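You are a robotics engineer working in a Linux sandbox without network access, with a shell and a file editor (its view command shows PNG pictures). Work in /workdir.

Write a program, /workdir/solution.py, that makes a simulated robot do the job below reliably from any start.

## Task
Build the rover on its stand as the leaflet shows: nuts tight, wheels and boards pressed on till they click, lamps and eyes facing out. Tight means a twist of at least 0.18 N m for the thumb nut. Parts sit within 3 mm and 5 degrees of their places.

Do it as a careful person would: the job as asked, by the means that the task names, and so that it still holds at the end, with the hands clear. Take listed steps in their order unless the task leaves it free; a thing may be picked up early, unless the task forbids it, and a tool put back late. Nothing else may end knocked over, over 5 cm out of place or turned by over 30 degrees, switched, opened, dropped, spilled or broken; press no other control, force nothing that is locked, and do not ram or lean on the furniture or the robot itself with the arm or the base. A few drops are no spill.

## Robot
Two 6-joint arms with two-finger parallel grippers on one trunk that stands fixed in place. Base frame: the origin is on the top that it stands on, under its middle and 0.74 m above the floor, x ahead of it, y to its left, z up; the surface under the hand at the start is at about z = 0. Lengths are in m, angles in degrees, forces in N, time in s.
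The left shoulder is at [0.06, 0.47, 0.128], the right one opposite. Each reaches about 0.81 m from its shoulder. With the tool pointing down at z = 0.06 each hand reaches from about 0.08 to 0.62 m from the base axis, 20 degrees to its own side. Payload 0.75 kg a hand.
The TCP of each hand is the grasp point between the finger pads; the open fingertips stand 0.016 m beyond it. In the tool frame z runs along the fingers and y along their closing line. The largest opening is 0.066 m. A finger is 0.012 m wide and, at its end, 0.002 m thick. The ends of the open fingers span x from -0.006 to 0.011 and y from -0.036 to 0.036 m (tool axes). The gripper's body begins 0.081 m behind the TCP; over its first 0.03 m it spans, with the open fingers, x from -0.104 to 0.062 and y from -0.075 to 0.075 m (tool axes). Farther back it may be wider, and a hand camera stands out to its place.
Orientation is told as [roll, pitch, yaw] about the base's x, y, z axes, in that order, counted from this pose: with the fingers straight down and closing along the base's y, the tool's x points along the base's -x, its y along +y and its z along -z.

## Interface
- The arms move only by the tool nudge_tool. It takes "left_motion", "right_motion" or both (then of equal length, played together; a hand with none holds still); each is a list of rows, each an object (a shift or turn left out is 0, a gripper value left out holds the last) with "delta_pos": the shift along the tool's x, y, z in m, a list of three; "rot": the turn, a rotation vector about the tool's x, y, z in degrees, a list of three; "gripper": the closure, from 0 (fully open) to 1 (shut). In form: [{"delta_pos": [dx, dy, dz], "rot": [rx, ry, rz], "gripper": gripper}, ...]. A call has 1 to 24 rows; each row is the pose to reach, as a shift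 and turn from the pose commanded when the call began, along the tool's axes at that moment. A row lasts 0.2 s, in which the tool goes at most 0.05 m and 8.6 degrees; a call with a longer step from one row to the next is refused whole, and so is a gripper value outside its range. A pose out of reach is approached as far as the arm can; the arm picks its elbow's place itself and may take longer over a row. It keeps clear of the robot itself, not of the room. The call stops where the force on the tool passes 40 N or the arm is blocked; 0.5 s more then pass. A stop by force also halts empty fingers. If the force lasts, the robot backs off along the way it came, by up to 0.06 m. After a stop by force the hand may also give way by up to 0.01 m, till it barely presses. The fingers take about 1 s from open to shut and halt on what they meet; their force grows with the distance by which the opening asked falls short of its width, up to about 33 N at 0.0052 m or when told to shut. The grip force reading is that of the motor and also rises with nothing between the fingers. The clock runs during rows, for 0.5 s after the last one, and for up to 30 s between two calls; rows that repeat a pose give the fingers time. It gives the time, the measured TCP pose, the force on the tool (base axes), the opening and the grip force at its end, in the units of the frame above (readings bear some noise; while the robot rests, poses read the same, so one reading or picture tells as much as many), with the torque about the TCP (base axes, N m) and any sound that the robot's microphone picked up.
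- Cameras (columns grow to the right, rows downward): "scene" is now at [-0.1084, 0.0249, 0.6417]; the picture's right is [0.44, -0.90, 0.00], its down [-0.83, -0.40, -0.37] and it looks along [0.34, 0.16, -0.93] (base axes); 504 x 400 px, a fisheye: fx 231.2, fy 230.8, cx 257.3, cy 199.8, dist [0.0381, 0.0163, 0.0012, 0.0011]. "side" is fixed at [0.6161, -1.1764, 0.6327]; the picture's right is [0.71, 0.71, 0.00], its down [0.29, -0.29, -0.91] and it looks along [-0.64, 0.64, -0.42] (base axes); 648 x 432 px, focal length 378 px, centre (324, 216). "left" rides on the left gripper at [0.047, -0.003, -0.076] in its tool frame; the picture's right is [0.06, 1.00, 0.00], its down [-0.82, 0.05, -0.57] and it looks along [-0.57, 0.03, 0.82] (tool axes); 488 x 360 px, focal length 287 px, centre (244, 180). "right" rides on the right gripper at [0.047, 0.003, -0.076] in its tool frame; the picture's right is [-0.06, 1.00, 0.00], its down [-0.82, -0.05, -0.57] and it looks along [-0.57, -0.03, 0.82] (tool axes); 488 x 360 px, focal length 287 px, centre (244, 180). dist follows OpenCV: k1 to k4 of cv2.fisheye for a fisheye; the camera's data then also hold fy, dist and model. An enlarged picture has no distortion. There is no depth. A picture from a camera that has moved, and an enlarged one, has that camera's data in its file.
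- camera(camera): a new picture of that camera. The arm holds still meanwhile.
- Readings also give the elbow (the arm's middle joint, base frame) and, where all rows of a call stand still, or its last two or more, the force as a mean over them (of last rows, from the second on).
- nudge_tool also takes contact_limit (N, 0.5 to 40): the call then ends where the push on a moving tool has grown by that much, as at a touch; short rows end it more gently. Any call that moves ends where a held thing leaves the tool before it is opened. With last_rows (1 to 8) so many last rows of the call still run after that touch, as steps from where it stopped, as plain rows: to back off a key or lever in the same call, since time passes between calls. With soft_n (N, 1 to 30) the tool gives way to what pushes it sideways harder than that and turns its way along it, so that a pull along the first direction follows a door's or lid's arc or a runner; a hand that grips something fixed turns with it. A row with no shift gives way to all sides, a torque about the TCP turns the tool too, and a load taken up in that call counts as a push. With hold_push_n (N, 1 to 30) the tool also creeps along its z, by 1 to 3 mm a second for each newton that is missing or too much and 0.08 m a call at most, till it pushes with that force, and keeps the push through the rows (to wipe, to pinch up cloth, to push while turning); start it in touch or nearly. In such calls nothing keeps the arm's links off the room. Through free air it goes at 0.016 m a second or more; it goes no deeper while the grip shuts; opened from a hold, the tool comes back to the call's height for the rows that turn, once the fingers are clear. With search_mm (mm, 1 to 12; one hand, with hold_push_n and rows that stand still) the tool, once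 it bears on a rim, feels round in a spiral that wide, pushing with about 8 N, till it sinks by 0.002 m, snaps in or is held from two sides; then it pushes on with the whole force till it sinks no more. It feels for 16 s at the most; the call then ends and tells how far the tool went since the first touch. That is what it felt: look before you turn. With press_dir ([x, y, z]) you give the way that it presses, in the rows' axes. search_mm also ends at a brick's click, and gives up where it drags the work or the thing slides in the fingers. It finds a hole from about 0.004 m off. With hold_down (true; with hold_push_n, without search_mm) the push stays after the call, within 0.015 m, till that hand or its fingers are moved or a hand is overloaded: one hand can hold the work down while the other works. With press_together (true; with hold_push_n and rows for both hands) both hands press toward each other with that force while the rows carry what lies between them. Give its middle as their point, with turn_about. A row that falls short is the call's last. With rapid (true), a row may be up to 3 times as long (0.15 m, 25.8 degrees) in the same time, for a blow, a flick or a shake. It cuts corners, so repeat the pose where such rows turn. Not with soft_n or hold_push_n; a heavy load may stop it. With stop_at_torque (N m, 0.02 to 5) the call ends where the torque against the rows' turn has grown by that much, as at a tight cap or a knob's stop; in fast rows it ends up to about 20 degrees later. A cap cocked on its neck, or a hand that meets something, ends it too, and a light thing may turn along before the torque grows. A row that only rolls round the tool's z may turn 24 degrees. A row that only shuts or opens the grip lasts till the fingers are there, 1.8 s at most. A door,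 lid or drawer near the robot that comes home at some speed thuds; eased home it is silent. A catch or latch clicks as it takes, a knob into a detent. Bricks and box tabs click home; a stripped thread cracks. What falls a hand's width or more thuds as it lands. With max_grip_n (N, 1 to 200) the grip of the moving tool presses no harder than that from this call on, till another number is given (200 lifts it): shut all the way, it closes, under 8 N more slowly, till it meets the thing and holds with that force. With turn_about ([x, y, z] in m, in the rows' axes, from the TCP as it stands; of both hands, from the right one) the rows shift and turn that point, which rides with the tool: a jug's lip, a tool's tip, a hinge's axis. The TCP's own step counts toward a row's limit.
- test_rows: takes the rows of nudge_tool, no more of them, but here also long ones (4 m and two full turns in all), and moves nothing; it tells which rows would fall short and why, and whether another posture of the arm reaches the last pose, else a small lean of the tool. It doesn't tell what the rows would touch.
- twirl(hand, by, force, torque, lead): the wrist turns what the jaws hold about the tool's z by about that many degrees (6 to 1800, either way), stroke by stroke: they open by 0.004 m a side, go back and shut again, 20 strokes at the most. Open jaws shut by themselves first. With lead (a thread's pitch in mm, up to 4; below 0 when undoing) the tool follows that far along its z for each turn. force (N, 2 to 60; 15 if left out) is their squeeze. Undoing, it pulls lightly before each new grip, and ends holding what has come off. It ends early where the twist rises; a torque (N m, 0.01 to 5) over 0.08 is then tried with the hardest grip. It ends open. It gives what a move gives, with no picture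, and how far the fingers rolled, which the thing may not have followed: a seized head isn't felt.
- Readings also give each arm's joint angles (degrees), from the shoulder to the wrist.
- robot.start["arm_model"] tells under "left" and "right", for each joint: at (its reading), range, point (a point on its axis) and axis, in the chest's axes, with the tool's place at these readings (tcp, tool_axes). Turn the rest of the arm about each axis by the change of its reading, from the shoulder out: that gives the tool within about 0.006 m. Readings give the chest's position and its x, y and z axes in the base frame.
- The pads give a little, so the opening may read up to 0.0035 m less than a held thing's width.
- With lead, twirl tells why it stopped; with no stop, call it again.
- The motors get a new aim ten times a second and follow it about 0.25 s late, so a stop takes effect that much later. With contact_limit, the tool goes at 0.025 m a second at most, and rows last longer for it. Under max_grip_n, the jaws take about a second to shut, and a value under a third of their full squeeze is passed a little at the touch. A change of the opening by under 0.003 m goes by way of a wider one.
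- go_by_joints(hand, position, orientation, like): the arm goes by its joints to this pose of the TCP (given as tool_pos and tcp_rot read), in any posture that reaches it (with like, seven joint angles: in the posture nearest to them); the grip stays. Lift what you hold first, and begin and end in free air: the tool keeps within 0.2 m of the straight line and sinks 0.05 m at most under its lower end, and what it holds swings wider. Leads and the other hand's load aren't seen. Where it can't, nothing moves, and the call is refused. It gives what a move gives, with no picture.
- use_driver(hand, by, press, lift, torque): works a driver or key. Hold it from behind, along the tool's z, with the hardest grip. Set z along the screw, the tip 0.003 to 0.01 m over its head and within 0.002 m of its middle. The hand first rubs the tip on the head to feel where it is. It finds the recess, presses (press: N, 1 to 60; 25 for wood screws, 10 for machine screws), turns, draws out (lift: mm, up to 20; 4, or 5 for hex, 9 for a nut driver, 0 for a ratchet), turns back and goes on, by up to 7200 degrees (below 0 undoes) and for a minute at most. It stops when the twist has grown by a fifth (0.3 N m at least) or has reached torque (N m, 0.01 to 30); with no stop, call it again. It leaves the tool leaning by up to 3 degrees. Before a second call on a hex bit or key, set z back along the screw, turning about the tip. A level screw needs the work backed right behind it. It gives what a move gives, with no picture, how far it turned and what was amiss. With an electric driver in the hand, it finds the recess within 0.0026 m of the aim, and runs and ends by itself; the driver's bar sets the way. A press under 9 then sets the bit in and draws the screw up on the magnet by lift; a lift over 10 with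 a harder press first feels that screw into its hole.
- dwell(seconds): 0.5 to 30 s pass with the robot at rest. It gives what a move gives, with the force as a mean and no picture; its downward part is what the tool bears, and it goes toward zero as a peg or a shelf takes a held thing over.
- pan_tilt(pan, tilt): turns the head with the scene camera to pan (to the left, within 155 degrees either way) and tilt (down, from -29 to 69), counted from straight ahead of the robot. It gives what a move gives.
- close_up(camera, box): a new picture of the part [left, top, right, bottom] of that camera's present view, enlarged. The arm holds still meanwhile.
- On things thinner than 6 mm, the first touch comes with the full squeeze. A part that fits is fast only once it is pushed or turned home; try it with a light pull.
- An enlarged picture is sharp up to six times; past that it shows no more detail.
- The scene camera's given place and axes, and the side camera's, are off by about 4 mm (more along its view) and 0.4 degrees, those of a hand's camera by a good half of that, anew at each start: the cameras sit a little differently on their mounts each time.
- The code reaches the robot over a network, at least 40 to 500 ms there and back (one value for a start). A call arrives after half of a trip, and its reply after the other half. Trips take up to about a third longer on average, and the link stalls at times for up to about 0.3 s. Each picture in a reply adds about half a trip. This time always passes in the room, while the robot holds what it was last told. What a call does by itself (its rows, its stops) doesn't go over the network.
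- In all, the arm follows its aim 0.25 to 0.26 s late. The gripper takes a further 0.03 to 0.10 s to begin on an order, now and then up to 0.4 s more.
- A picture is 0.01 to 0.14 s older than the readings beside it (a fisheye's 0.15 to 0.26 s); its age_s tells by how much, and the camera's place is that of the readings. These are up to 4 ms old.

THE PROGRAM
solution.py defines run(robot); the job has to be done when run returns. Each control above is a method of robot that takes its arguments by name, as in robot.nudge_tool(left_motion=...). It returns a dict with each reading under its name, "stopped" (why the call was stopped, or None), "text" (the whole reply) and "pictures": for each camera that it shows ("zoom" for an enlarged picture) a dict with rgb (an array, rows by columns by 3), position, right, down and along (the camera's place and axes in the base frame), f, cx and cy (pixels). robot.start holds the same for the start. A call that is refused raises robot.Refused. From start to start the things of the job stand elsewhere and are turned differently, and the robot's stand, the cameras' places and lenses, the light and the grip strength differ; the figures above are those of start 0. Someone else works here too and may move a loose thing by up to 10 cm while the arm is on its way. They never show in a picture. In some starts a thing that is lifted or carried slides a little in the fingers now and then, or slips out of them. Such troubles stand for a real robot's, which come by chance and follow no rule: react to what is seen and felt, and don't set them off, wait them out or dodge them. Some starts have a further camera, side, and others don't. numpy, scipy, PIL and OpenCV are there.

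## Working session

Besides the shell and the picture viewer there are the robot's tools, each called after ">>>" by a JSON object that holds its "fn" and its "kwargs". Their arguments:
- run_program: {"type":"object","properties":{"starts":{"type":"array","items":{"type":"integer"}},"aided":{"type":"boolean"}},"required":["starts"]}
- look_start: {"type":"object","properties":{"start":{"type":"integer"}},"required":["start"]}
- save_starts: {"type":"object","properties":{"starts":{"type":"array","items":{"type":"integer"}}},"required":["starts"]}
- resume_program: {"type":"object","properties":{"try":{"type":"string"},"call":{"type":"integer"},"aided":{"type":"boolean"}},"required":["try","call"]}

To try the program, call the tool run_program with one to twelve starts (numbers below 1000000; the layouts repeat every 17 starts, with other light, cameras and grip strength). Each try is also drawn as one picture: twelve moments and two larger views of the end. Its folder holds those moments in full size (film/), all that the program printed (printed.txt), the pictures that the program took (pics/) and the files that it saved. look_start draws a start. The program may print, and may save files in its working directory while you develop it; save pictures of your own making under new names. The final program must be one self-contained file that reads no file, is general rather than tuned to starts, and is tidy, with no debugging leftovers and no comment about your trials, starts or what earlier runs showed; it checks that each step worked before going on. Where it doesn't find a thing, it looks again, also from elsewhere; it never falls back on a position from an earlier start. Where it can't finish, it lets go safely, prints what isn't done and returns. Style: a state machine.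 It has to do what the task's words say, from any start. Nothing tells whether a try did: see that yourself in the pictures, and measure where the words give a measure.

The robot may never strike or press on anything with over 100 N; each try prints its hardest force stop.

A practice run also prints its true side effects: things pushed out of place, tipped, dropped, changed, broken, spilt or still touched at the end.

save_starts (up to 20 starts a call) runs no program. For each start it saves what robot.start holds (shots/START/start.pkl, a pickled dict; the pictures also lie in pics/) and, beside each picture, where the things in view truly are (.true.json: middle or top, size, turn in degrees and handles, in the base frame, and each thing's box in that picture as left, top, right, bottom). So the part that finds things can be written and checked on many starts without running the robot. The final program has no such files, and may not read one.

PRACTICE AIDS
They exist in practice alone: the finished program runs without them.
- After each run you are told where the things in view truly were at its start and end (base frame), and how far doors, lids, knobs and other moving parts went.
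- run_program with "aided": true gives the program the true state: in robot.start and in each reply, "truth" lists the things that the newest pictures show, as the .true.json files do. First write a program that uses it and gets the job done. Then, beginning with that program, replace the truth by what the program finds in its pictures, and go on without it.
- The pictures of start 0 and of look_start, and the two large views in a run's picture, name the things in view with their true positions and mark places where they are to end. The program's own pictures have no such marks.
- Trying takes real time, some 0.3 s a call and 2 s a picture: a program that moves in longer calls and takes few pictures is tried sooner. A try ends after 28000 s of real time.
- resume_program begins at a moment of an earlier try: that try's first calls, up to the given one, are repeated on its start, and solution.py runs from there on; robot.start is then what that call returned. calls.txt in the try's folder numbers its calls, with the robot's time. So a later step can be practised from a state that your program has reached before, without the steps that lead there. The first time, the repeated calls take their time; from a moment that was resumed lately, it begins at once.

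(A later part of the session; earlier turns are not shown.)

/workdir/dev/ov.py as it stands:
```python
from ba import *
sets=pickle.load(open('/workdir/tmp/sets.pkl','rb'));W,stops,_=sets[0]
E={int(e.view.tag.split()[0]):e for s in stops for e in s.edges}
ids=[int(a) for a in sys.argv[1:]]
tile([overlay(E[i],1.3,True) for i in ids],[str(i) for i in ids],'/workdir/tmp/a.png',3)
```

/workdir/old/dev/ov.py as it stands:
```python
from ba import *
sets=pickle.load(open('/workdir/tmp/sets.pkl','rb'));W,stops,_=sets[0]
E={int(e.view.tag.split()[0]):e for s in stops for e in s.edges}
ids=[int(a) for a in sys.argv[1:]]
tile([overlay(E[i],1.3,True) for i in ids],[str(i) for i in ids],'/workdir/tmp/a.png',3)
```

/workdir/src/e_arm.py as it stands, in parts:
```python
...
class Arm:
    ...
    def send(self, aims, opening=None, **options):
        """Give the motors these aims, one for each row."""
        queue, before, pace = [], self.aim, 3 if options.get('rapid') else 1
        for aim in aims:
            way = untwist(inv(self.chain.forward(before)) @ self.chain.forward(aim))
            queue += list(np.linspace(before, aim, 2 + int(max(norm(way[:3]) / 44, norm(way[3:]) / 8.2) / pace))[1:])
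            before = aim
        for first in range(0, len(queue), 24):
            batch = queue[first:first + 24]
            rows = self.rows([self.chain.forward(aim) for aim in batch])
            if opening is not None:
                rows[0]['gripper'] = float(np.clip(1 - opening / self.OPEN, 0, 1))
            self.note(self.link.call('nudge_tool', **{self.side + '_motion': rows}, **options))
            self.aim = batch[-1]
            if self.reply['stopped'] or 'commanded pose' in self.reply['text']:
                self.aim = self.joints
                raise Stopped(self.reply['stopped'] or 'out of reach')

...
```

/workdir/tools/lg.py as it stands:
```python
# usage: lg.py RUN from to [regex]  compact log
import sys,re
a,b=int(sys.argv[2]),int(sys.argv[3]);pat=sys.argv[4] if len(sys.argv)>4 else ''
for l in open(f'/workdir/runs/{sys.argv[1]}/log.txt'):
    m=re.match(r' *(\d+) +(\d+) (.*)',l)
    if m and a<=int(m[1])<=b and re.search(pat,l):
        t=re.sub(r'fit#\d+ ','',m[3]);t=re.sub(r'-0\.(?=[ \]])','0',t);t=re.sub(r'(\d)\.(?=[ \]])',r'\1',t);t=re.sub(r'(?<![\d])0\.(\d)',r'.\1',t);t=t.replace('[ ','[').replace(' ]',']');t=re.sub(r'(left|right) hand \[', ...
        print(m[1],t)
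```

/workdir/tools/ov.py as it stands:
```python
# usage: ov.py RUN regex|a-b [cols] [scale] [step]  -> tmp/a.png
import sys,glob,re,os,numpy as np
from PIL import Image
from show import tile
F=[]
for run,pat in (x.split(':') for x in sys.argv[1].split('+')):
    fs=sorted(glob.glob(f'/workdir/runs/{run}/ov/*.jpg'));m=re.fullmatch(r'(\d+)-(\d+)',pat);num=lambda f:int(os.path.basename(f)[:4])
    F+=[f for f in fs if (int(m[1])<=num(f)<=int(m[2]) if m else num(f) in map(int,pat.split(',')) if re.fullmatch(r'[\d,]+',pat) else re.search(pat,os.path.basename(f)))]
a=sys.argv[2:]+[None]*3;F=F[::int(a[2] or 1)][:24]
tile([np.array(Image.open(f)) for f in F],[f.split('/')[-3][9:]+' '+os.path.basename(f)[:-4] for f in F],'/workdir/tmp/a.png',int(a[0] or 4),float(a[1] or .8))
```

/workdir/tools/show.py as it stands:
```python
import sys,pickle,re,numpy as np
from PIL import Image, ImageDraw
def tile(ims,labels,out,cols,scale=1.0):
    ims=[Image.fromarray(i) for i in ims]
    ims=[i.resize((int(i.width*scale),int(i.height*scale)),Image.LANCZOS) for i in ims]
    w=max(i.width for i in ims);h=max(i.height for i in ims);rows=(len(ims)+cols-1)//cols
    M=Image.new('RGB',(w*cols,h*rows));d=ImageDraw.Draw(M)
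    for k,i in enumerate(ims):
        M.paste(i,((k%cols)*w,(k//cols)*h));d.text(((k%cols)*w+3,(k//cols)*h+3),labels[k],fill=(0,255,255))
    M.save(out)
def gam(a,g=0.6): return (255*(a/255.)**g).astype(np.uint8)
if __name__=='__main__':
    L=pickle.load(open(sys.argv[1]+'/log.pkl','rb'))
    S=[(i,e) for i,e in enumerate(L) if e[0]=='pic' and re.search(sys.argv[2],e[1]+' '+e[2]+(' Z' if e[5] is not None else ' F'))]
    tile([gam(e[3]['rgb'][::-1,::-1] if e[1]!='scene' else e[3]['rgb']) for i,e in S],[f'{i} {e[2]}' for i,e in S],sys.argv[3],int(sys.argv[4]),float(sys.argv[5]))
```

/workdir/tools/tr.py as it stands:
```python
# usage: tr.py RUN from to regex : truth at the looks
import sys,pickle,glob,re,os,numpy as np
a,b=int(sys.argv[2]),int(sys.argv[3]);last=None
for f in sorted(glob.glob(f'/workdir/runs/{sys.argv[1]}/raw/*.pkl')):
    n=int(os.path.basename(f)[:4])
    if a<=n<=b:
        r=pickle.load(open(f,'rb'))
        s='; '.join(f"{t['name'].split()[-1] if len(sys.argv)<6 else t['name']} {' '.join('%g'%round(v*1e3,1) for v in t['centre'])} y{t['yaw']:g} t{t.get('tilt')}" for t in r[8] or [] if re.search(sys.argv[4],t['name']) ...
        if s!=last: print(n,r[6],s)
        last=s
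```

>>> {"fn": "run_program", "kwargs": {"starts": [1,2,3,4,5,16], "aided": true}}

```text
start 1: the program ran to its end; ended at 1310 s after 1455 calls; force stops 0; side effects: none; picture: runs/022_start1/film.png
truly, at the start (base frame, m): build stand middle [0.176, -0.01, 0.02], turned -86.0 degrees; rover chassis middle [0.186, 0.279, 0.04], turned -99.0 degrees; battery pack middle [0.047, 0.317, 0.019], turned -99.0 degrees; rover deck middle [0.168, 0.177, 0.019], turned -99.0 degrees; range finder middle [0.077, -0.324, 0.018], turned -81.0 degrees; drive motor middle [0.226, -0.247, 0.015], turned 9.0 degrees; deck spacer middle [0.011, 0.244, 0.021], turned -99.0 degrees; light bar middle [0.015, -0.232, 0.013], turned -171.0 degrees; drive motor middle [0.216, -0.186, 0.015], turned 9.0 degrees; deck spacer middle [0.003, 0.192, 0.021], turned -99.0 degrees; light bar middle [0.029, -0.321, 0.013], turned -171.0 degrees; drive wheel middle [0.147, -0.33, 0.034], turned 9.0 degrees; drive wheel middle [0.236, -0.316, 0.034], turned 9.0 degrees; thumb nut middle [0.059, 0.236, 0.011], turned -99.0 degrees; thumb nut middle [0.051, 0.185, 0.011], turned -99.0 degrees; computer module middle [0.128, -0.19, 0.012], turned -81.0 degrees
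truly, at the end (base frame, m): build stand middle [0.176, -0.01, 0.02], turned -86.0 degrees; rover chassis middle [0.179, -0.009, 0.049], turned -86.0 degrees; battery pack middle [0.176, -0.009, 0.049], turned -86.0 degrees; rover deck middle [0.169, -0.01, 0.073], turned -87.0 degrees; range finder middle [0.074, -0.324, 0.018], turned -81.0 degrees; drive motor middle [0.183, 0.028, 0.045], turned 4.0 degrees; light bar middle [0.012, -0.233, 0.013], turned -171.0 degrees; drive motor middle [0.187, -0.045, 0.045], turned 4.0 degrees; light bar middle [0.026, -0.322, 0.013], turned -171.0 degrees; drive wheel middle [0.161, 0.043, 0.045], turned 4.0 degrees; drive wheel middle [0.167, -0.063, 0.045], turned 4.0 degrees; thumb nut middle [0.122, -0.013, 0.079], turned -117.0 degrees; thumb nut middle [0.23, -0.006, 0.079], turned -117.0 degrees; computer module middle [0.176, -0.01, 0.08], turned -87.0 degrees; driver shield middle [0.176, -0.01, 0.091], turned -87.0 degrees; tilt module middle [0.055, -0.198, 0.01], turned -82.0 degrees
Stopped at the blue board: the hand does not see what it should.
Not done: blue board, left light bar, right light bar, range finder
real 2271 left 4

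start 2: the program ran to its end; ended at 1873 s after 1490 calls; force stops 0; side effects: none; picture: runs/022_start2/film.png
truly, at the start (base frame, m): build stand middle [0.192, 0.02, 0.02], turned -79.0 degrees; rover chassis middle [0.194, 0.277, 0.04], turned -86.0 degrees; battery pack middle [0.05, 0.285, 0.019], turned -86.0 degrees; rover deck middle [0.199, 0.174, 0.019], turned -86.0 degrees; range finder middle [0.075, -0.316, 0.018], turned -93.0 degrees; drive motor middle [0.235, -0.271, 0.015], turned -3.0 degrees; deck spacer middle [0.031, 0.205, 0.021], turned -86.0 degrees; light bar middle [0.032, -0.214, 0.013], turned 177.0 degrees; drive motor middle [0.238, -0.209, 0.015], turned -3.0 degrees; deck spacer middle [0.034, 0.153, 0.021], turned -86.0 degrees; light bar middle [0.028, -0.304, 0.013], turned 177.0 degrees; drive wheel middle [0.142, -0.336, 0.034], turned -3.0 degrees; drive wheel middle [0.232, -0.34, 0.034], turned -3.0 degrees; thumb nut middle [0.079, 0.209, 0.011], turned -86.0 degrees; thumb nut middle [0.082, 0.157, 0.011], turned -86.0 degrees; computer module middle [0.151, -0.195, 0.012], turned -93.0 degrees
truly, at the end (base frame, m): build stand middle [0.192, 0.02, 0.02], turned -80.0 degrees; rover chassis middle [0.196, 0.021, 0.049], turned -79.0 degrees; battery pack middle [0.193, 0.02, 0.049], turned -79.0 degrees; rover deck middle [0.187, 0.019, 0.073], turned -80.0 degrees; range finder middle [0.115, 0.005, 0.085], turned -79.0 degrees; drive motor middle [0.195, 0.057, 0.045], turned 10.0 degrees; deck spacer middle [0.14, 0.01, 0.051], turned -80.0 degrees; light bar middle [0.189, 0.044, 0.08], turned 100.0 degrees; drive motor middle [0.208, -0.014, 0.045], turned 11.0 degrees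; deck spacer middle [0.246, 0.03, 0.051], turned -80.0 degrees; light bar middle [0.197, -0.004, 0.08], turned -80.0 degrees; drive wheel middle [0.172, 0.07, 0.045], turned 10.0 degrees; drive wheel middle [0.191, -0.035, 0.045], turned 11.0 degrees; thumb nut middle [0.139, 0.01, 0.079], turned -111.0 degrees; thumb nut middle [0.246, 0.03, 0.079], turned -90.0 degrees; computer module middle [0.193, 0.02, 0.08], turned -80.0 degrees
The rover is built.
real 2768 left 0

start 3: the program ran to its end; ended at 1684 s after 1766 calls; force stops 0; side effects: none; picture: runs/022_start3/film.png
truly, at the start (base frame, m): build stand middle [0.153, -0.048, 0.02], turned -97.0 degrees; rover chassis middle [0.193, 0.282, 0.04], turned -91.0 degrees; battery pack middle [0.051, 0.301, 0.019], turned -91.0 degrees; rover deck middle [0.19, 0.179, 0.019], turned -91.0 degrees; range finder middle [0.061, -0.33, 0.018], turned -93.0 degrees; drive motor middle [0.223, -0.286, 0.015], turned -3.0 degrees; deck spacer middle [0.025, 0.224, 0.021], turned -91.0 degrees; light bar middle [0.02, -0.227, 0.013], turned 177.0 degrees; drive motor middle [0.226, -0.225, 0.015], turned -3.0 degrees; deck spacer middle [0.024, 0.172, 0.021], turned -91.0 degrees; light bar middle [0.014, -0.317, 0.013], turned 177.0 degrees; drive wheel middle [0.128, -0.35, 0.034], turned -3.0 degrees; drive wheel middle [0.218, -0.356, 0.034], turned -3.0 degrees; thumb nut middle [0.073, 0.223, 0.011], turned -91.0 degrees; thumb nut middle [0.072, 0.171, 0.011], turned -91.0 degrees; computer module middle [0.139, -0.21, 0.012], turned -93.0 degrees
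truly, at the end (base frame, m): build stand middle [0.153, -0.047, 0.02], turned -97.0 degrees; rover chassis middle [0.155, -0.047, 0.049], turned -98.0 degrees; battery pack middle [0.153, -0.046, 0.049], turned 83.0 degrees; rover deck middle [0.145, -0.046, 0.073], turned -98.0 degrees; range finder middle [0.073, -0.036, 0.085], turned -98.0 degrees; drive motor middle [0.166, -0.012, 0.045], turned -8.0 degrees; deck spacer middle [0.099, -0.04, 0.051], turned -98.0 degrees; light bar middle [0.156, -0.022, 0.08], turned 82.0 degrees; drive motor middle [0.157, -0.084, 0.045], turned -8.0 degrees; deck spacer middle [0.206, -0.054, 0.051], turned -53.0 degrees; light bar middle [0.149, -0.071, 0.08], turned -98.0 degrees; drive wheel middle [0.148, 0.008, 0.045], turned -8.0 degrees; drive wheel middle [0.134, -0.098, 0.045], turned -8.0 degrees; thumb nut middle [0.099, -0.04, 0.079], turned -129.0 degrees; thumb nut middle [0.206, -0.054, 0.079], turned -129.0 degrees; computer module middle [0.152, -0.047, 0.08], turned -97.0 degrees
The rover is built.
real 2726 left 0

start 4: the program ran to its end; ended at 425 s after 481 calls; force stops 0; side effects: none; picture: runs/022_start4/film.png
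truly, at the start (base frame, m): build stand middle [0.157, -0.038, 0.02], turned -59.0 degrees; rover chassis middle [0.168, 0.292, 0.04], turned -85.0 degrees; battery pack middle [0.024, 0.296, 0.019], turned -85.0 degrees; rover deck middle [0.176, 0.19, 0.019], turned -85.0 degrees; range finder middle [0.068, -0.327, 0.018], turned -84.0 degrees; drive motor middle [0.221, -0.26, 0.015], turned 6.0 degrees; deck spacer middle [0.007, 0.216, 0.021], turned -85.0 degrees; light bar middle [0.012, -0.232, 0.013], turned -174.0 degrees; drive motor middle [0.215, -0.198, 0.015], turned 6.0 degrees; deck spacer middle [0.012, 0.164, 0.021], turned -85.0 degrees; light bar middle [0.02, -0.322, 0.013], turned -174.0 degrees; drive wheel middle [0.138, -0.337, 0.034], turned 6.0 degrees; drive wheel middle [0.227, -0.329, 0.034], turned 6.0 degrees; thumb nut middle [0.055, 0.221, 0.011], turned -85.0 degrees; thumb nut middle [0.059, 0.169, 0.011], turned -85.0 degrees; computer module middle [0.127, -0.197, 0.012], turned -84.0 degrees
truly, at the end (base frame, m): build stand middle [0.157, -0.038, 0.02], turned -59.0 degrees; rover chassis middle [0.159, -0.037, 0.049], turned -59.0 degrees; battery pack middle [0.024, 0.298, 0.019], turned -85.0 degrees; rover deck middle [0.175, 0.191, 0.019], turned -85.0 degrees; range finder middle [0.068, -0.328, 0.018], turned -85.0 degrees; drive motor middle [0.146, -0.003, 0.045], turned 31.0 degrees; deck spacer middle [0.11, -0.067, 0.051], turned -104.0 degrees; light bar middle [0.012, -0.233, 0.013], turned -175.0 degrees; drive motor middle [0.183, -0.065, 0.045], turned 31.0 degrees; deck spacer middle [0.202, -0.011, 0.051], turned -104.0 degrees; light bar middle [0.02, -0.323, 0.013], turned -175.0 degrees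; drive wheel middle [0.119, 0.001, 0.045], turned 31.0 degrees; drive wheel middle [0.174, -0.091, 0.045], turned 31.0 degrees; thumb nut middle [0.055, 0.222, 0.011], turned -85.0 degrees; thumb nut middle [0.059, 0.171, 0.011], turned -85.0 degrees; computer module middle [0.127, -0.198, 0.012], turned -85.0 degrees
Stopped at the battery: go_by_joints was refused: it found no way there; nothing moved.
Not done: battery, deck, rear nut, front nut, computer, green board, purple board, blue board, left light bar, right light bar, range finder
real 684 left 11

start 5: the program ran to its end; ended at 3224 s after 3312 calls; force stops 0; side effects: none; picture: runs/022_start5/film.png
truly, at the start (base frame, m): build stand middle [0.199, 0.023, 0.02], turned -101.0 degrees; rover chassis middle [0.168, 0.283, 0.04], turned -91.0 degrees; battery pack middle [0.025, 0.304, 0.019], turned -91.0 degrees; rover deck middle [0.164, 0.18, 0.019], turned -91.0 degrees; range finder middle [0.078, -0.324, 0.018], turned -89.0 degrees; drive motor middle [0.235, -0.268, 0.015], turned 1.0 degrees; deck spacer middle [-0.001, 0.226, 0.021], turned -91.0 degrees; light bar middle [0.028, -0.225, 0.013], turned -179.0 degrees; drive motor middle [0.234, -0.206, 0.015], turned 1.0 degrees; deck spacer middle [-0.002, 0.174, 0.021], turned -91.0 degrees; light bar middle [0.03, -0.315, 0.013], turned -179.0 degrees; drive wheel middle [0.146, -0.339, 0.034], turned 1.0 degrees; drive wheel middle [0.236, -0.338, 0.034], turned 1.0 degrees; thumb nut middle [0.047, 0.225, 0.011], turned -91.0 degrees; thumb nut middle [0.046, 0.173, 0.011], turned -91.0 degrees; computer module middle [0.145, -0.198, 0.012], turned -89.0 degrees
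truly, at the end (base frame, m): build stand middle [0.199, 0.023, 0.02], turned -101.0 degrees; rover chassis middle [0.201, 0.023, 0.049], turned -100.0 degrees; battery pack middle [0.198, 0.023, 0.049], turned -100.0 degrees; rover deck middle [0.192, 0.025, 0.073], turned -100.0 degrees; range finder middle [0.078, -0.324, 0.018], turned -89.0 degrees; drive motor middle [0.213, 0.058, 0.045], turned -10.0 degrees; deck spacer middle [0.145, 0.033, 0.051], turned -98.0 degrees; light bar middle [0.028, -0.225, 0.013], turned -179.0 degrees; drive motor middle [0.2, -0.014, 0.045], turned -11.0 degrees; deck spacer middle [0.251, 0.014, 0.051], turned -56.0 degrees; light bar middle [0.03, -0.315, 0.013], turned -179.0 degrees; drive wheel middle [0.196, 0.078, 0.045], turned -10.0 degrees; drive wheel middle [0.176, -0.027, 0.045], turned -11.0 degrees; thumb nut middle [0.047, 0.224, 0.011], turned -91.0 degrees; thumb nut middle [0.251, 0.014, 0.079], turned -100.0 degrees; computer module middle [0.146, -0.198, 0.012], turned -89.0 degrees
Stopped at the rear nut: it does not get tight.
Not done: rear nut, front nut, computer, green board, purple board, blue board, left light bar, right light bar, range finder
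real 5063 left 9

start 16: the program ran to its end; ended at 1807 s after 1996 calls; force stops 0; side effects: none; picture: runs/022_start16/film.png
truly, at the start (base frame, m): build stand middle [0.144, -0.021, 0.02], turned -101.0 degrees; rover chassis middle [0.177, 0.288, 0.04], turned -80.0 degrees; battery pack middle [0.033, 0.28, 0.019], turned -80.0 degrees; rover deck middle [0.193, 0.186, 0.019], turned -80.0 degrees; range finder middle [0.061, -0.316, 0.018], turned -97.0 degrees; drive motor middle [0.225, -0.284, 0.015], turned -7.0 degrees; deck spacer middle [0.023, 0.199, 0.021], turned -80.0 degrees; light bar middle [0.026, -0.211, 0.013], turned 173.0 degrees; drive motor middle [0.232, -0.222, 0.015], turned -7.0 degrees; deck spacer middle [0.032, 0.148, 0.021], turned -80.0 degrees; light bar middle [0.015, -0.301, 0.013], turned 173.0 degrees; drive wheel middle [0.126, -0.341, 0.034], turned -7.0 degrees; drive wheel middle [0.216, -0.353, 0.034], turned -7.0 degrees; thumb nut middle [0.07, 0.207, 0.011], turned -80.0 degrees; thumb nut middle [0.079, 0.156, 0.011], turned -80.0 degrees; computer module middle [0.146, -0.202, 0.012], turned -97.0 degrees
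truly, at the end (base frame, m): build stand middle [0.144, -0.021, 0.02], turned -101.0 degrees; rover chassis middle [0.148, -0.021, 0.049], turned -101.0 degrees; battery pack middle [0.144, -0.021, 0.049], turned 78.0 degrees; rover deck middle [0.138, -0.02, 0.073], turned -101.0 degrees; range finder middle [0.067, -0.006, 0.089], turned -101.0 degrees; drive motor middle [0.161, 0.014, 0.045], turned -11.0 degrees; deck spacer middle [0.092, -0.01, 0.051], turned -101.0 degrees; light bar middle [0.15, 0.003, 0.08], turned 79.0 degrees; drive motor middle [0.147, -0.058, 0.045], turned -11.0 degrees; deck spacer middle [0.197, -0.031, 0.051], turned -102.0 degrees; light bar middle [0.14, -0.044, 0.08], turned -101.0 degrees; drive wheel middle [0.143, 0.034, 0.045], turned -11.0 degrees; drive wheel middle [0.123, -0.071, 0.045], turned -11.0 degrees; thumb nut middle [0.092, -0.01, 0.079], turned -137.0 degrees; thumb nut middle [0.198, -0.031, 0.079], turned -107.0 degrees; computer module middle [0.145, -0.021, 0.08], turned -101.0 degrees
The rover is built.
real 2991 left 0
```

```bash
cd /workdir; for s in 1 2 3 4 5 16; do echo "## $s"; grep -E '!!|heard|>>' runs/022_start$s/log.txt | sed -E 's/ +/ /g; s/nudge_tool //; s/^ ?([0-9]+) [0-9]+/\1/' | cut -c1-140 | awk '{k=$3 $4 $5 $6; if(k!=p || $3=="heard:")printf "%s; ", $0; p=k}'; echo; done
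```

```text
## 1
316 >> heard: snap; 364 >> heard: snap; 577 !! trouble Trouble it does not go home; 1069 >> heard: snap; 1098 >> heard: snap; 1126 >> heard: snap; 1130 >> heard: pop; 1143 >> heard: snap; 1145 !! trouble SiteLost the hand does not see what it should; 1186 >> heard: pop; 1202 !! trouble SiteLost the hand does not see what it should; 1323 !! trouble Trouble it does not go in; 1380 !! trouble SiteLost the hand does not see what it should; 
## 2
341 >> heard: snap; 379 >> heard: snap; 556 !! trouble PartLost it is not where it was; 1099 >> heard: snap; 1141 >> heard: snap; 1171 >> heard: snap; 1199 >> heard: snap; 1426 !! trouble Trouble it sits askew; 
## 3
415 >> heard: snap; 450 >> heard: snap; 638 >> stopped in row 6 (left hand): the held thing left the tool; the commanded pose is now the measured one; 638 !! trouble Stopped stopped in row 6 (left hand): the held thing left the tool; the commanded pose is now the measured one; 1326 !! trouble PartLost it is not where it was; 1364 >> heard: snap; 1392 >> heard: snap; 1421 >> heard: snap; 1452 >> heard: snap; 1484 !! trouble SiteLost the hand does not see what it should; 1523 !! trouble PartLost it is not where it was; 1538 !! trouble PartLost no grip reaches it; 
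## 4
269 >> heard: snap; 338 >> heard: snap; 464 >> left hand out of reach, approached as far as the arm can: row 7 (row 7: the arm would meet the robot's body; short by 0.028 m and 5.0; 466 !! trouble PartLost it is not where it was; 467 !! refused go_by_joints it found no way there; nothing moved; 467 !! trouble Trouble go_by_joints was refused: it found no way there; nothing moved; 468 !! refused go_by_joints it found no way there; nothing moved; 468 !! trouble Trouble go_by_joints was refused: it found no way there; nothing moved; 469 !! refused go_by_joints it found no way there; nothing moved; 469 !! trouble Trouble go_by_joints was refused: it found no way there; nothing moved; 470 !! refused go_by_joints it found no way there; nothing moved; 470 !! trouble Trouble go_by_joints was refused: it found no way there; nothing moved; 471 !! refused go_by_joints it found no way there; nothing moved; 471 !! trouble Trouble go_by_joints was refused: it found no way there; nothing moved; 472 !! refused go_by_joints it found no way there; nothing moved; 472 !! trouble Trouble go_by_joints was refused: it found no way there; nothing moved; 473 !! refused go_by_joints it found no way there; nothing moved; 473 !! trouble Trouble go_by_joints was refused: it found no way there; nothing moved; 474 !! refused go_by_joints it found no way there; nothing moved; 474 !! trouble Trouble go_by_joints was refused: it found no way there; nothing moved; 475 !! refused go_by_joints it found no way there; nothing moved; 475 !! trouble Trouble go_by_joints was refused: it found no way there; nothing moved; 476 !! refused go_by_joints it found no way there; nothing moved; 476 !! trouble Trouble go_by_joints was refused: it found no way there; nothing moved; 477 !! refused go_by_joints it found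 no way there; nothing moved; 477 !! trouble Trouble go_by_joints was refused: it found no way there; nothing moved; 478 !! refused go_by_joints it found no way there; nothing moved; 478 !! trouble Trouble go_by_joints was refused: it found no way there; nothing moved; 479 !! refused go_by_joints it found no way there; nothing moved; 479 !! trouble Trouble go_by_joints was refused: it found no way there; nothing moved; 480 !! refused go_by_joints it found no way there; nothing moved; 480 !! trouble Trouble go_by_joints was refused: it found no way there; nothing moved; 481 !! refused go_by_joints it found no way there; nothing moved; 481 !! trouble Trouble go_by_joints was refused: it found no way there; nothing moved; 
## 5
268 >> heard: snap; 306 >> heard: snap; 551 !! trouble PartLost it is not where it was; 1076 !! trouble Trouble it does not get tight; 
## 16
371 !! trouble Trouble it does not go home; 465 >> heard: snap; 497 >> heard: snap; 676 !! trouble PartLost it is not where it was; 691 !! trouble PartLost no grip reaches it; 1351 !! trouble PartLost it is not where it was; 1385 >> heard: snap; 1413 >> heard: snap; 1440 >> heard: snap; 1470 >> heard: snap; 1521 !! trouble PartLost the fingers closed to 57.9 mm; 1569 !! trouble PartLost it is not where it was; 1597 !! trouble PartLost the fingers closed to 53.4 mm; 1715 !! trouble PartLost it is not where it was; 1762 !! trouble PartLost the fingers closed to 53.6 mm; 1946 !! trouble Trouble it sits askew; 
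```

View /workdir/runs/022_start2/film.png

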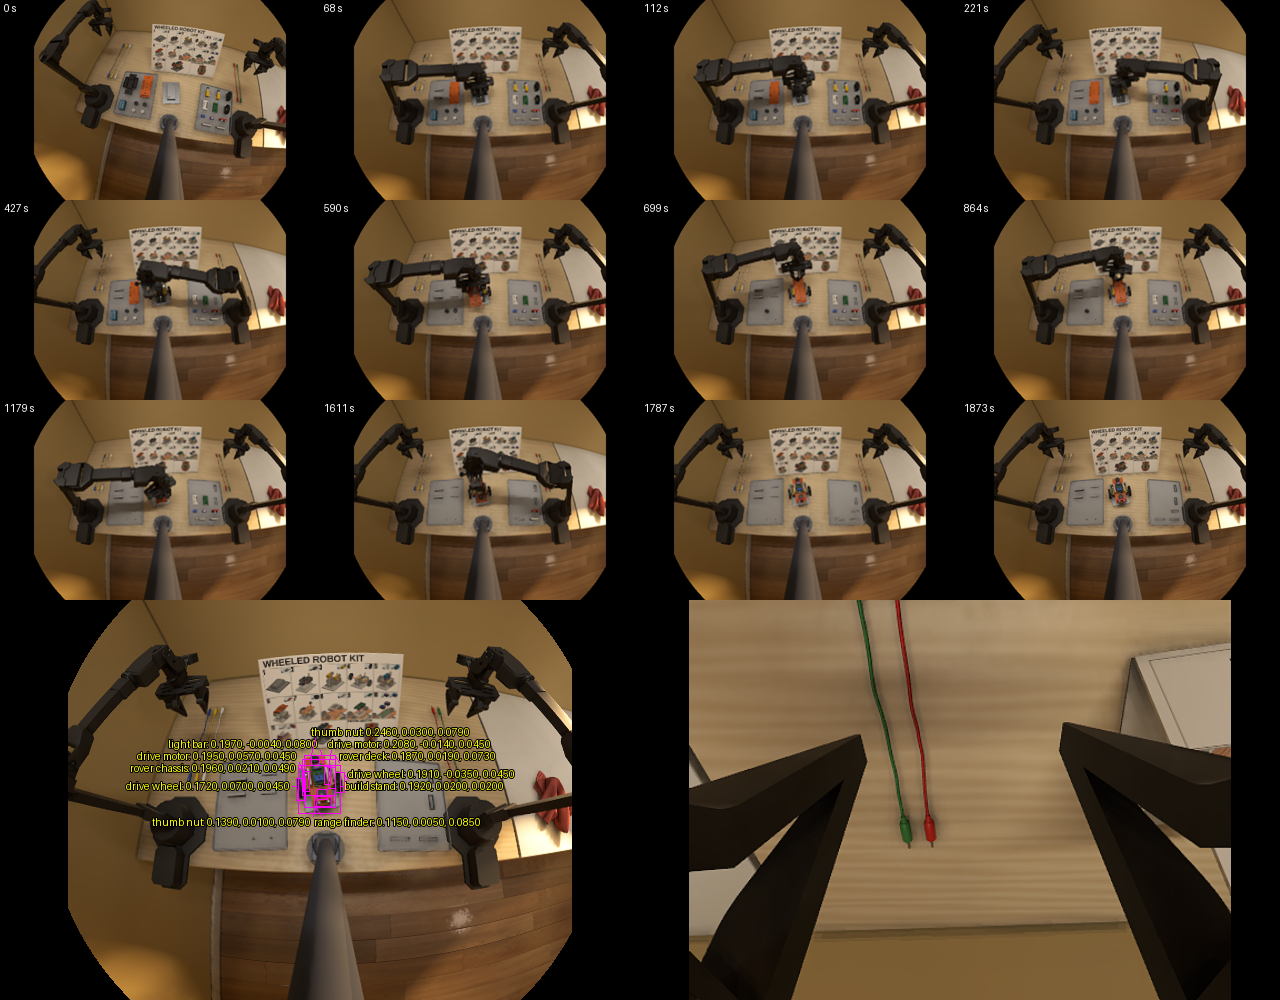

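```bash
cd /workdir; python3 tools/lg.py 022_start1 1116 1260 | sed -E 's/ \| seat / s/; s/ hold / h/' | grep -v -E 'mv z1[0-9][0-9] .*F \[.\ ' | cut -c1-118 | head -70; python3 tools/ov.py '022_start1:1116,1127,1139,1144,1160,1202' 3 0.9
```

```text
1117 H[.2 -.1 .3 0 .1 0] m .87/317 
1117 pads [0 0 0 0 -.6 0] m .85/256 h[-.3 0 .5 0 -.7 0]
1117 pads [.2 0 -.4 0 -1.1 0] m .87/256 h[0 0 .1 0 -1.2 0]
1118 mv z22 [-.2 .2 .8 .2 0 .1] F [0 2 -6]
1118 == bring purple board 
1119 mv z122 [-1.1 .7 -1.8 -.1 0 .1] F [-3 -11 -3]
1121 H[-.2 .1 -.2 0 0 -.1] m .80/519 
1121 pads [0 0 0 0 -.1 0] m .73/245 s[-1.3 .7 26 -.1 -.1 .1] h[-.3 -.1 .5 0 -.8 0]
1121 pads [.1 0 -.1 -.1 -.9 0] m .75/245 s[-1.1 .7 25.9 -.1 -.9 0] h[-.1 -.1 .4 0 -1.6 0]
1121 == insert purple board 
1124 H[.3 -.3 0 0 0 0] m .79/471 
1124 pads [0 0 0 0 -.1 0] m .75/256 s[-.5 .6 8.9 -.1 -.1 .2] h[-.3 0 .5 0 -.8 0]
1124 pads [-.1 0 .4 .1 -1.2 -.1] m .74/256 s[-.5 .6 9.2 0 -1.1 .1] h[-.3 0 .9 .1 -1.9 -.1]
1126 >> nudge_tool heard: snap
1126 mv z94 [.1 -.5 .9 .1 0 -.1] F [1 3 10]
1128 H[-.2 .5 .2 0 0 0] m .77/447 
1128 pads [0 0 0 0 -.1 0] m .76/256 s[.1 -.1 .8 .1 .1 -.1] h[-.3 0 .5 0 -.8 0]
1128 pads [-.1 0 .5 .1 -.9 -.1] m .74/256 s[0 -.1 1.3 .2 -.7 -.2] h[-.4 0 1 .1 -1.6 -.1]
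1128 == press purple board 
1128 == release purple board 
1130 >> nudge_tool heard: pop
1130 grip 28.7 -> 28.4 .0 went [.3 .5 -.1 .2 -.1 .1]
1131 == inspect purple board 
1134 H[-.4 -.3 -.2 0 -.1 0] m .77/974 
1134 middle [.1 .2 0 0 0 0] m .86/228 s[.1 .2 0 0 0 0]
1134 middle [-.5 .3 2.1 .7 -.5 .1] m .87/231 s[-.4 .4 2.1 .7 -.5 .1]
1134 == choose computer 
1136 == approach computer r yaw 3>3 tilt 0 w 29.6 squeeze
1139 H[.1 .2 -.1 0 0 0] m .82/1335 
1139 middle [1.5 1.9 0 0 0 .1] m .80/58 s[1.3 1.7 0 0 0 .1]
1139 middle [1.5 1.9 0 .1 .2 .1] m .80/58 s[1.3 1.7 .1 .1 .2 .1]
1139 == take computer 
1140 mv z91 [-.3 -.1 -.5 -.3 .1 0] F [0 0 3]
1141 H[.3 .3 .2 -.1 .1 0] m .61/578 
1141 middle [.7 .2 0 0 0 0] m .84/31 s[2 1.9 0 0 0 .1]
1142 mv z77 [.4 -.4 .9 -.2 -.1 .1] F [0 0 4]
1143 >> nudge_tool heard: snap
1143 grip 0 -> 29.5 29.3 went [.2 -.4 -.5 -.1 0 .1]
1145 H[-.4 -.7 -.1 0 0 -.1] m .43/898 
1145 !! trouble SiteLost the hand does not see what it should
1145 == retreat computer 
1147 grip 37.5 -> 37.5 .1 went [.2 .5 .1 .1 -.1 0]
1155 stand [.2 -.7 0 0 0 0] m .79/612 
1155 refind stand [173.3 -11.8 0] 3.0 True
1155 == choose computer 
1157 == approach blue board r yaw 9>3 tilt 0 w 21.7 press
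1158 mv z49 [0 .5 -.9 0 -.1 0] F [-1 0 4]
1160 H[-.2 .1 -.1 0 .1 -.1] m .98/254 
1160 middle [0 0 0 0 0 -.1] m .98/214 
1160 == take blue board 
1161 mv z21 [-.4 -.3 .9 .2 0 .1] F [-1 0 3]
1162 H[-.1 0 .3 0 0 0] m 1.00/92 
1162 middle [0 0 0 0 0 0] m 1.00/80 
1163 mv z7 [-.4 -.4 0 .2 0 0] F [-1 0 4]
1164 grip 0 -> 21.4 28.4 went [-.1 -.4 -1.2 -.2 .1 .1]
1166 H[-.1 .9 .6 0 .1 -.1] m .84/241 
1166 pads [0 -.1 0 0 -.6 .1] m .85/239 h[.5 -.1 1 0 -.6 .1]
1166 pads [.2 -.1 -.3 0 -1.1 .1] m .85/239 h[.7 -.1 .7 0 -1.2 .1]
1167 mv z22 [0 -.3 -.9 -.2 0 .1] F [-1 0 -6]
1167 == bring blue board 
1168 mv z121 [-1.4 -.5 -1.1 -.1 .2 .2] F [-1 1 3]
1170 H[-1.1 .3 0 .1 0 0] m .54/877 
1170 pads [0 0 .1 0 -.3 0] m .87/226 s[-2.5 0 26.9 -.1 -.1 .2] h[.5 0 1.1 0 -.9 0]
1170 pads [.2 0 .2 .1 -2.3 0] m .84/226 s[-2.2 0 26.9 0 -2.1 .2] h[.8 0 1.2 .1 -2.9 0]
1170 == insert blue board 
1173 H[.3 -.5 -.1 0 .1 -.2] m .54/819 
1173 pads [0 0 .1 0 -.2 0] m .77/239 s[0 -.5 9.8 0 0 .1] h[.5 -.1 1.1 0 -.9 .1]
1173 pads [.3 0 0 0 -3 -.1] m .76/239 s[.6 -.5 9.8 0 -2.8 .1] h[1 -.1 1 0 -3.7 0]
1175 mv z93 [.4 .4 5.3 .4 -.1 0] F [2 2 14]
1177 H[0 .1 .1 .1 .1 0] m .55/805 grep: warning: stray \ before white space
```

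View /workdir/tmp/a.png

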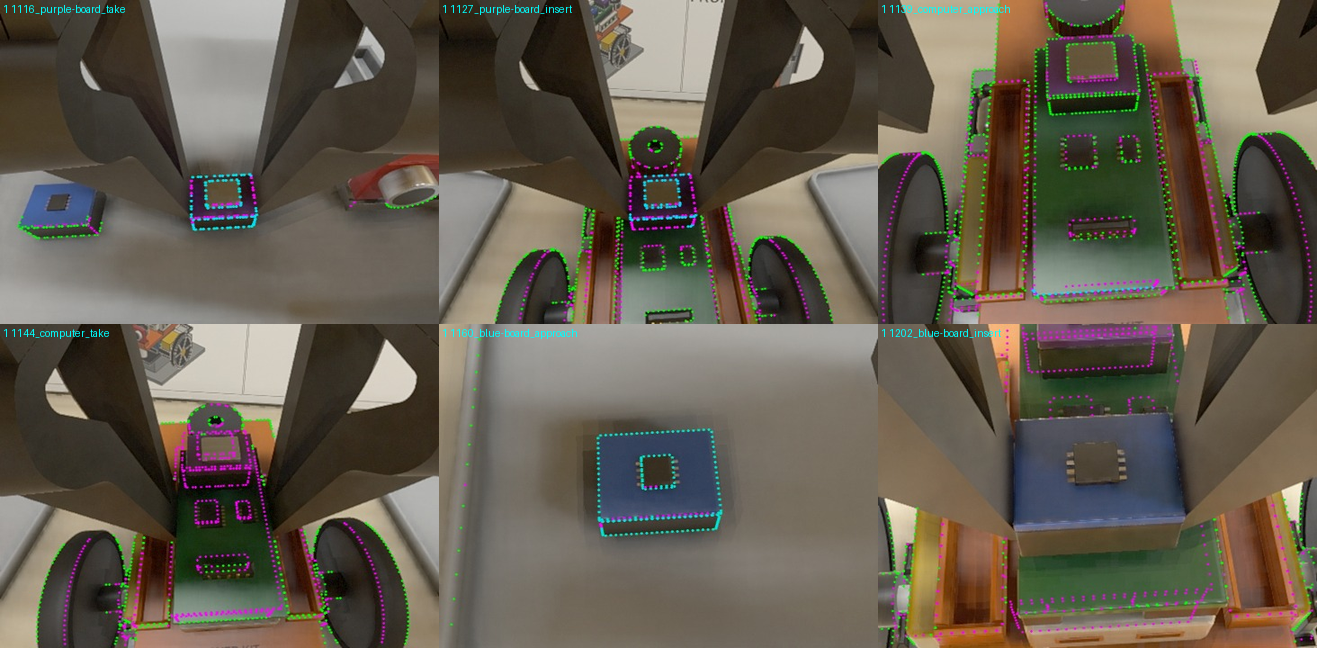

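```bash
cd /workdir; cat > tools/l.sh <<'E'
# usage: l.sh RUN from to [grep -v pattern] [width]
python3 /workdir/tools/lg.py $1 $2 $3 | sed -E 's/ \| seat / s/; s/ hold / h/; s/^([0-9]+) (pads|middle) \[[^]]*\] m (.*[sh]\[)/\1 m \3/; s/nudge_tool //' | grep -v -E "${4:-^[0-9]+ H\[}" | cut -c1-${5:-110}
E
sh tools/l.sh 022_start1 545 577;  sh tools/l.sh 022_start16 340 371; python3 tools/tr.py 022_start1 545 600 battery;  python3 tools/tr.py 022_start16 345 372 'motor'
```

```text
545 m .67/175 s[-.1 -.1 -.4 .4 0 -.3] h[-1.3 -.1 -.1 0 3.8 -.5]
545 m .76/175 s[-.1 0 -.2 -.6 .2 .3] h[-1.7 -.1 .1 -.2 2.8 0]
545 == release battery 
547 grip 64.4 -> 64.4 .1 went [-.7 -.6 .5 -.2 .1 0]
548 mv z74 [-1 .2 -.8 0 .2 0] F [1 0 -5]
548 == inspect battery 
549 mv z91 [-.3 .7 -1.1 0 0 -.1] F [-2 15 -2]
551 m .80/182 s[.1 .3 0 0 0 .6]
551 m .79/182 s[.7 .3 .5 -.5 -1.8 .8]
551 == choose right wheel 
553 == approach deck l yaw -9>4 tilt 0 w 59.8 lower
554 mv z55 [.4 -1.1 .9 -.2 -.1 -.1] F [1 -2 5]
555 middle [0 0 0 0 0 0] m .98/105 
555 == take deck 
556 mv z29 [-.2 -1.9 .2 -.2 -.1 -.1] F [0 -1 4]
557 middle [0 0 0 0 0 0] m .99/126 
558 mv z29 [-.5 -.2 -.5 0 -.1 0] F [1 -5 -1]
559 mv z13 [-.3 -.9 1.2 0 -.1 .1] F [0 -2 4]
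560 mv z13 [.3 -.6 .4 0 -.1 .1] F [0 -2 4]
561 grip 0 -> 59.4 29.3 went [-.1 .1 -.2 0 0 -.1]
562 m .94/134 h[.2 0 -.3 0 .2 0]
563 mv z29 [0 1.6 -.5 .3 .3 -.2] F [0 1 -6]
563 == bring deck 
564 mv z104 [1.7 -1.5 -1.4 0 0 -.1] F [1 -3 3]
565 m .90/133 s[-23 28.6 35.3 .1 0 -.1] h[.2 0 -.3 0 .2 0]
565 == insert deck 
566 mv z86 [-.7 -.1 -2 .2 -.1 -.1] F [-2 12 -2]
567 m .94/134 s[-.5 -.3 16.9 .2 -.1 -.2] h[.2 0 -.3 0 .2 0]
568 mv z76 [.5 -1.1 .5 .2 -.1 -.1] F [1 -1 4]
569 m .86/132 s[.5 -.8 9.8 .1 .1 -.1] h[.2 0 -.2 -.1 .4 0]
569 m .85/130 s[1 -.8 9.8 0 .3 -.1] h[.7 0 -.2 -.2 .6 0]
569 == lower deck 
570 mv z64 [.6 -1.4 8 -.5 0 -.1] F [0 -2 17]
571 m .84/130 s[.7 -.9 5 -.4 .2 -.1] h[.2 0 -.2 0 .6 0]
571 m .85/130 s[1.1 -.9 5 -.4 .4 -.1] h[.7 0 -.1 0 .8 0]
572 mv z63 [.7 -1.1 9.1 -.7 .2 0] F [0 -2 17]
573 wiggle 1.2 went [.2 .2 0 0 -.2 0] F [0 0 11]
574 m .84/129 s[.8 -.8 5 -.8 .2 -.1] h[.2 0 -.1 0 .9 0]
574 m .84/128 s[1.3 -.8 5 -.9 .4 -.1] h[.6 0 0 -.1 1.1 0]
575 mv z62 [1 -.9 10 -.8 -.1 -.1] F [1 0 19]
576 wiggle 2 went [.2 .1 -.1 .3 0 0] F [1 -4 11]
577 m .85/128 s[1 -.8 5 -.6 .2 0] h[.2 0 0 0 1.2 0]
577 m .86/127 s[1.5 -.8 5 -.9 .4 0] h[.6 0 0 -.3 1.3 .1]
577 !! trouble Trouble it does not go home
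577 == retreat deck 
340 middle [0 .1 -.1 0 0 .3] m .95/245 
340 == take left motor 
341 mv z31 [.1 .5 .9 -.1 .2 .1] F [0 0 5]
342 middle [0 0 0 0 0 .1] m .92/119 
343 mv z15 [-.1 -.6 .3 -.3 0 0] F [0 -1 4]
344 grip 0 -> 17.8 32.6 went [0 0 -.8 .1 -.1 0]
346 m .77/247 h[0 0 .3 0 .2 .3]
346 m .77/247 h[0 0 .5 -.1 .4 .4]
347 mv z31 [-.5 0 0 .3 -.1 0] F [1 0 -6]
347 == bring left motor 
348 mv z83 [-1.7 -.3 -.7 -.3 0 .2] F [0 1 4]
350 m .79/231 s[-1.4 -.6 38 -.2 .6 0] h[-.1 0 .8 .1 .8 .2]
350 m .80/232 s[-1.5 -.5 38.1 .1 .9 .1] h[-.1 0 1 .4 1.1 .3]
350 == insert left motor 
351 mv z65 [.5 .6 -.5 -.3 .1 -.1] F [0 0 4]
353 m .79/233 s[.6 .6 19.8 -.2 .1 0] h[-.1 0 .9 .1 .8 .2]
353 m .80/235 s[.5 .7 20 0 .5 .1] h[-.1 .1 1 .3 1.1 .3]
354 mv z62 [.7 -.9 -1.3 -.4 0 -.1] F [3 9 -2]
355 mv z62 [.6 -.4 -1.6 -.1 0 -.1] F [3 14 -1]
356 mv z62 [.6 -.3 -1 0 0 .1] F [1 5 -4]
357 mv z62 [.5 -.1 -.8 0 .1 .1] F [1 7 -2]
358 mv z55 [-.7 -.1 .4 0 -.2 -.1] F [0 2 3]
360 m .79/230 s[-.6 0 10.6 0 -.2 -.2] h[-.1 0 .9 0 .7 .2]
360 m .79/232 s[-.8 0 10.8 -.2 .2 -.1] h[-.1 0 1.1 -.2 1.1 .3]
360 == lower left motor 
361 mv z41 [-.4 1.1 3.8 -.1 -.1 0] F [1 4 13]
363 m .77/234 s[-.2 1.2 2.3 0 -.7 .3] h[0 .1 2.4 0 .1 .4]
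363 m .77/217 s[-.8 1.2 1 .3 1.1 0] h[-.3 0 1.2 .3 1.8 .2]
364 mv z39 [-.4 1.2 6.5 .1 -.3 .3] F [0 2 15]
365 wiggle 1.2 went [.1 -.1 .2 .5 .3 -.1] F [0 -4 0]
367 m .76/228 s[-.1 1.3 2.5 .6 -.5 .4] h[.1 .1 2.5 -.1 -.3 .6]
367 m .78/224 s[.1 1.2 2.9 .4 -2 .5] h[-.1 .2 2.9 -.3 -1.9 .7]
368 mv z38 [-.3 1.1 7.5 .7 -.2 .4] F [-2 -9 12]
369 wiggle 2 went [0 .1 0 0 0 -.1] F [-2 -8 3]
371 m .76/228 s[-.2 1.3 2.5 .7 -.2 .3] h[.1 .1 2.5 -.1 -.3 .6]
371 m .79/220 s[0 1.2 3 .4 -2 .4] h[-.1 .2 2.9 -.4 -2.2 .7]
371 !! trouble Trouble it does not go home
371 == retreat left motor 
545 lower pack 176 -10 49 y-86 t1
551 inspect pack 176 -10 49 y-86 t0
571 lower pack 176 -11 49 y-86 t0
588 bring pack 176 -10 49 y-86 t0
346 take motor 225 -284 15 y-7 t90; motor 146 -58 45 y-11 t90
350 bring motor 159 13 82 y-11 t90; motor 146 -58 45 y-11 t90
353 insert motor 161 13 64 y-12 t90; motor 146 -58 45 y-11 t90
360 insert motor 160 13 55 y-12 t90; motor 146 -58 45 y-11 t90
363 lower motor 160 14 45 y-11 t90; motor 146 -58 45 y-11 t90
```

```bash
cd /workdir; python3 tools/tr.py 022_start1 567 650 'rover deck' | tr '\n' ';'; echo; sh tools/l.sh 022_start1 625 650 | grep -v 'middle' | head -24; sh tools/l.sh 022_start4 455 467 '' 330; python3 tools/lg.py 022_start5 820 905 roll | sed -E 's/^[0-9]+ roll (\S+) lag (\S+) axis \[(.*)\] T (\S+) (\S+) (\S+)/\1:\2,\4,\5,\6/' | tail -36 | tr '\n' ' '; grep -m3 'grip 0' runs/022_start5/log.txt
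```

```text
567 insert deck 169 -11 90 y-86 t0;569 insert deck 170 -11 82 y-86 t0;571 lower deck 170 -12 77 y-86 t1;574 lower deck 170 -12 78 y-86 t1;588 bring deck 147 211 49 y-99 t0;590 insert deck 166 179 30 y-99 t0;594 insert deck 171 178 22 y-99 t0;596 lower deck 171 178 19 y-99 t0;601 inspect deck 172 178 19 y-99 t0;614 bring deck 142 19 107 y-87 t0;616 insert deck 170 -10 90 y-86 t0;622 insert deck 169 -11 83 y-86 t0;624 lower deck 170 -12 73 y-86 t0;629 inspect deck 170 -11 74 y-86 t0;
626 grip 66.0 -> 66.0 .2 went [-.5 .1 .2 0 .1 0]
627 mv z93 [.2 .4 -1.2 .2 0 0] F [1 -1 -4]
627 == inspect deck 
628 mv z109 [-1 .3 -2.3 .1 .1 -.2] F [-1 -2 -7]
629 m .82/110 s[.7 -.3 0 0 0 -.1]
629 m .81/112 s[.8 -.3 .4 .1 .4 0]
629 == choose right wheel 
631 == approach rear nut l yaw -9>3 tilt 0 w 25.2 screw
632 mv z52 [-1.4 -1.1 .6 -.1 0 -.2] F [0 -2 5]
634 == take rear nut 
635 mv z23 [-.7 -1.3 .9 -.3 -.2 0] F [-1 -1 4]
637 mv z23 [-.2 1.3 -.6 .4 .3 -.1] F [-1 3 2]
638 mv z23 [.7 -.4 1.8 -.3 -.3 0] F [0 -8 -1]
639 mv z10 [.6 -1.1 .4 -.2 .2 .1] F [0 -1 4]
640 mv z10 [.4 -.2 -.5 0 .2 .1] F [0 -2 4]
641 grip 0 -> 24.4 29.1 went [-.3 .6 -.1 .2 -.4 .1]
643 m .57/131 h[-.3 0 .6 0 .2 0]
643 m .58/130 h[-.6 0 1.1 0 .7 0]
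644 mv z26 [0 2 -1.9 .3 0 -.1] F [-1 0 -7]
644 == bring rear nut 
645 mv z110 [-1.5 1.6 -3.3 .2 0 0] F [-4 12 -2]
647 m .74/128 s[-1.4 1.4 30.5 0 .1 -.1] h[-.3 0 .4 0 .1 0]
647 m .75/128 s[-1.5 1.4 30.6 -.1 .2 -.1] h[-.4 0 .6 -.1 .2 0]
647 == insert rear nut 
455 m .70/143 s[-.2 -.1 -.1 .1 0 .3] h[.2 .1 1.5 -.2 .5 0]
455 m .68/143 s[-.3 .1 .7 -.3 -.3 .3] h[-.2 .1 2.2 -.3 0 0]
455 == release front spacer 
457 grip 22.9 -> 22.6 .0 went [-.1 .3 .3 .1 .1 0]
458 mv z71 [.2 -.8 -1.9 .1 0 0] F [2 -4 -5]
458 == inspect front spacer 
459 mv z89 [-.2 .1 -.8 0 .2 .2] F [0 -4 -6]
461 m .98/173 s[-.2 -.1 0 0 0 -.1]
461 == choose right wheel 
463 == approach battery l yaw -85>-59 tilt 0 w 57.4 lower
464 >> left hand out of reach, approached as far as the arm can: row 7 (row 7: the arm would meet the robot's body; short by .028 m and 5.0 degrees)
464 mv z61 [263.3 6.8 41 1 2.2 46] F [1 -13 0]
466 middle [0 0 0 0 0 0] m .00/0 
466 middle [0 0 0 0 0 0] m .00/0 
466 !! trouble PartLost it is not where it was
466 == retreat battery 
467 !! refused go_by_joints it found no way there; nothing moved
467 !! trouble Trouble go_by_joints was refused: it found no way there; nothing moved
467 == retreat battery 
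42.4:-.16,.02,-.04,24.6 37.6:-.36,.04,-.02,24.6 59.4:.35,.04,-.06,33.6 82.0:.27,-.01,-.08,33.6 77.6:-.34,.03,-.02,24.8 72.5:-.25,.03,-.03,24.8 67.6:-.31,.04,-.02,24.8 62.6:-.36,-.01,-.04,24.8 57.7:-.46,.02,-.02,24.8 52.8:-.52,.03,-.01,24.8 47.7:-.46,.03,-.02,24.8 42.5:-.21,.04,-.03,24.8 37.6:-.31,.03,-.03,24.8 59.2:.54,-.02,-.1,33.5 82.0:.26,.0,-.08,33.5 77.6:-.34,.03,-.02,24.5 72.5:-.25,.03,-.03,24.5 67.6:-.3,.04,-.02,24.5 62.6:-.31,.01,-.04,24.5 57.8:-.52,.07,.01,24.5 52.5:-.22,.01,-.04,24.5 47.5:-.22,.01,-.04,24.5 42.6:-.31,.02,-.03,24.5 37.7:-.42,-.01,-.04,24.5 59.5:.25,-.03,-.09,34.4 81.9:.37,.01,-.08,34.4 77.5:-.24,.01,-.04,24.3 72.7:-.44,.07,.0,24.3 67.7:-.45,.02,-.02,24.3 62.5:-.21,.07,-.01,24.3 57.5:-.22,.01,-.04,24.3 52.6:-.32,.06,-.01,24.3 47.6:-.32,-.05,-.07,24.3 42.5:-.27,-.01,-.05,24.3 37.5:-.27,.02,-.03,24.3 59.5:.3,-.02,-.09,33.5   32     32 grip 0 -> 40.3 26.2 went [-0.3 -0.2 -0.7 -0.1 -0. -0.1]
 187     95 grip 0 -> 17.8 26.8 went [-0.6 -0.7 -1.7 0. 0. 0.1]
 217    125 grip 0 -> 17.9 26.3 went [-0.5 -0.3 -1.1 0. -0. -0. ]
```

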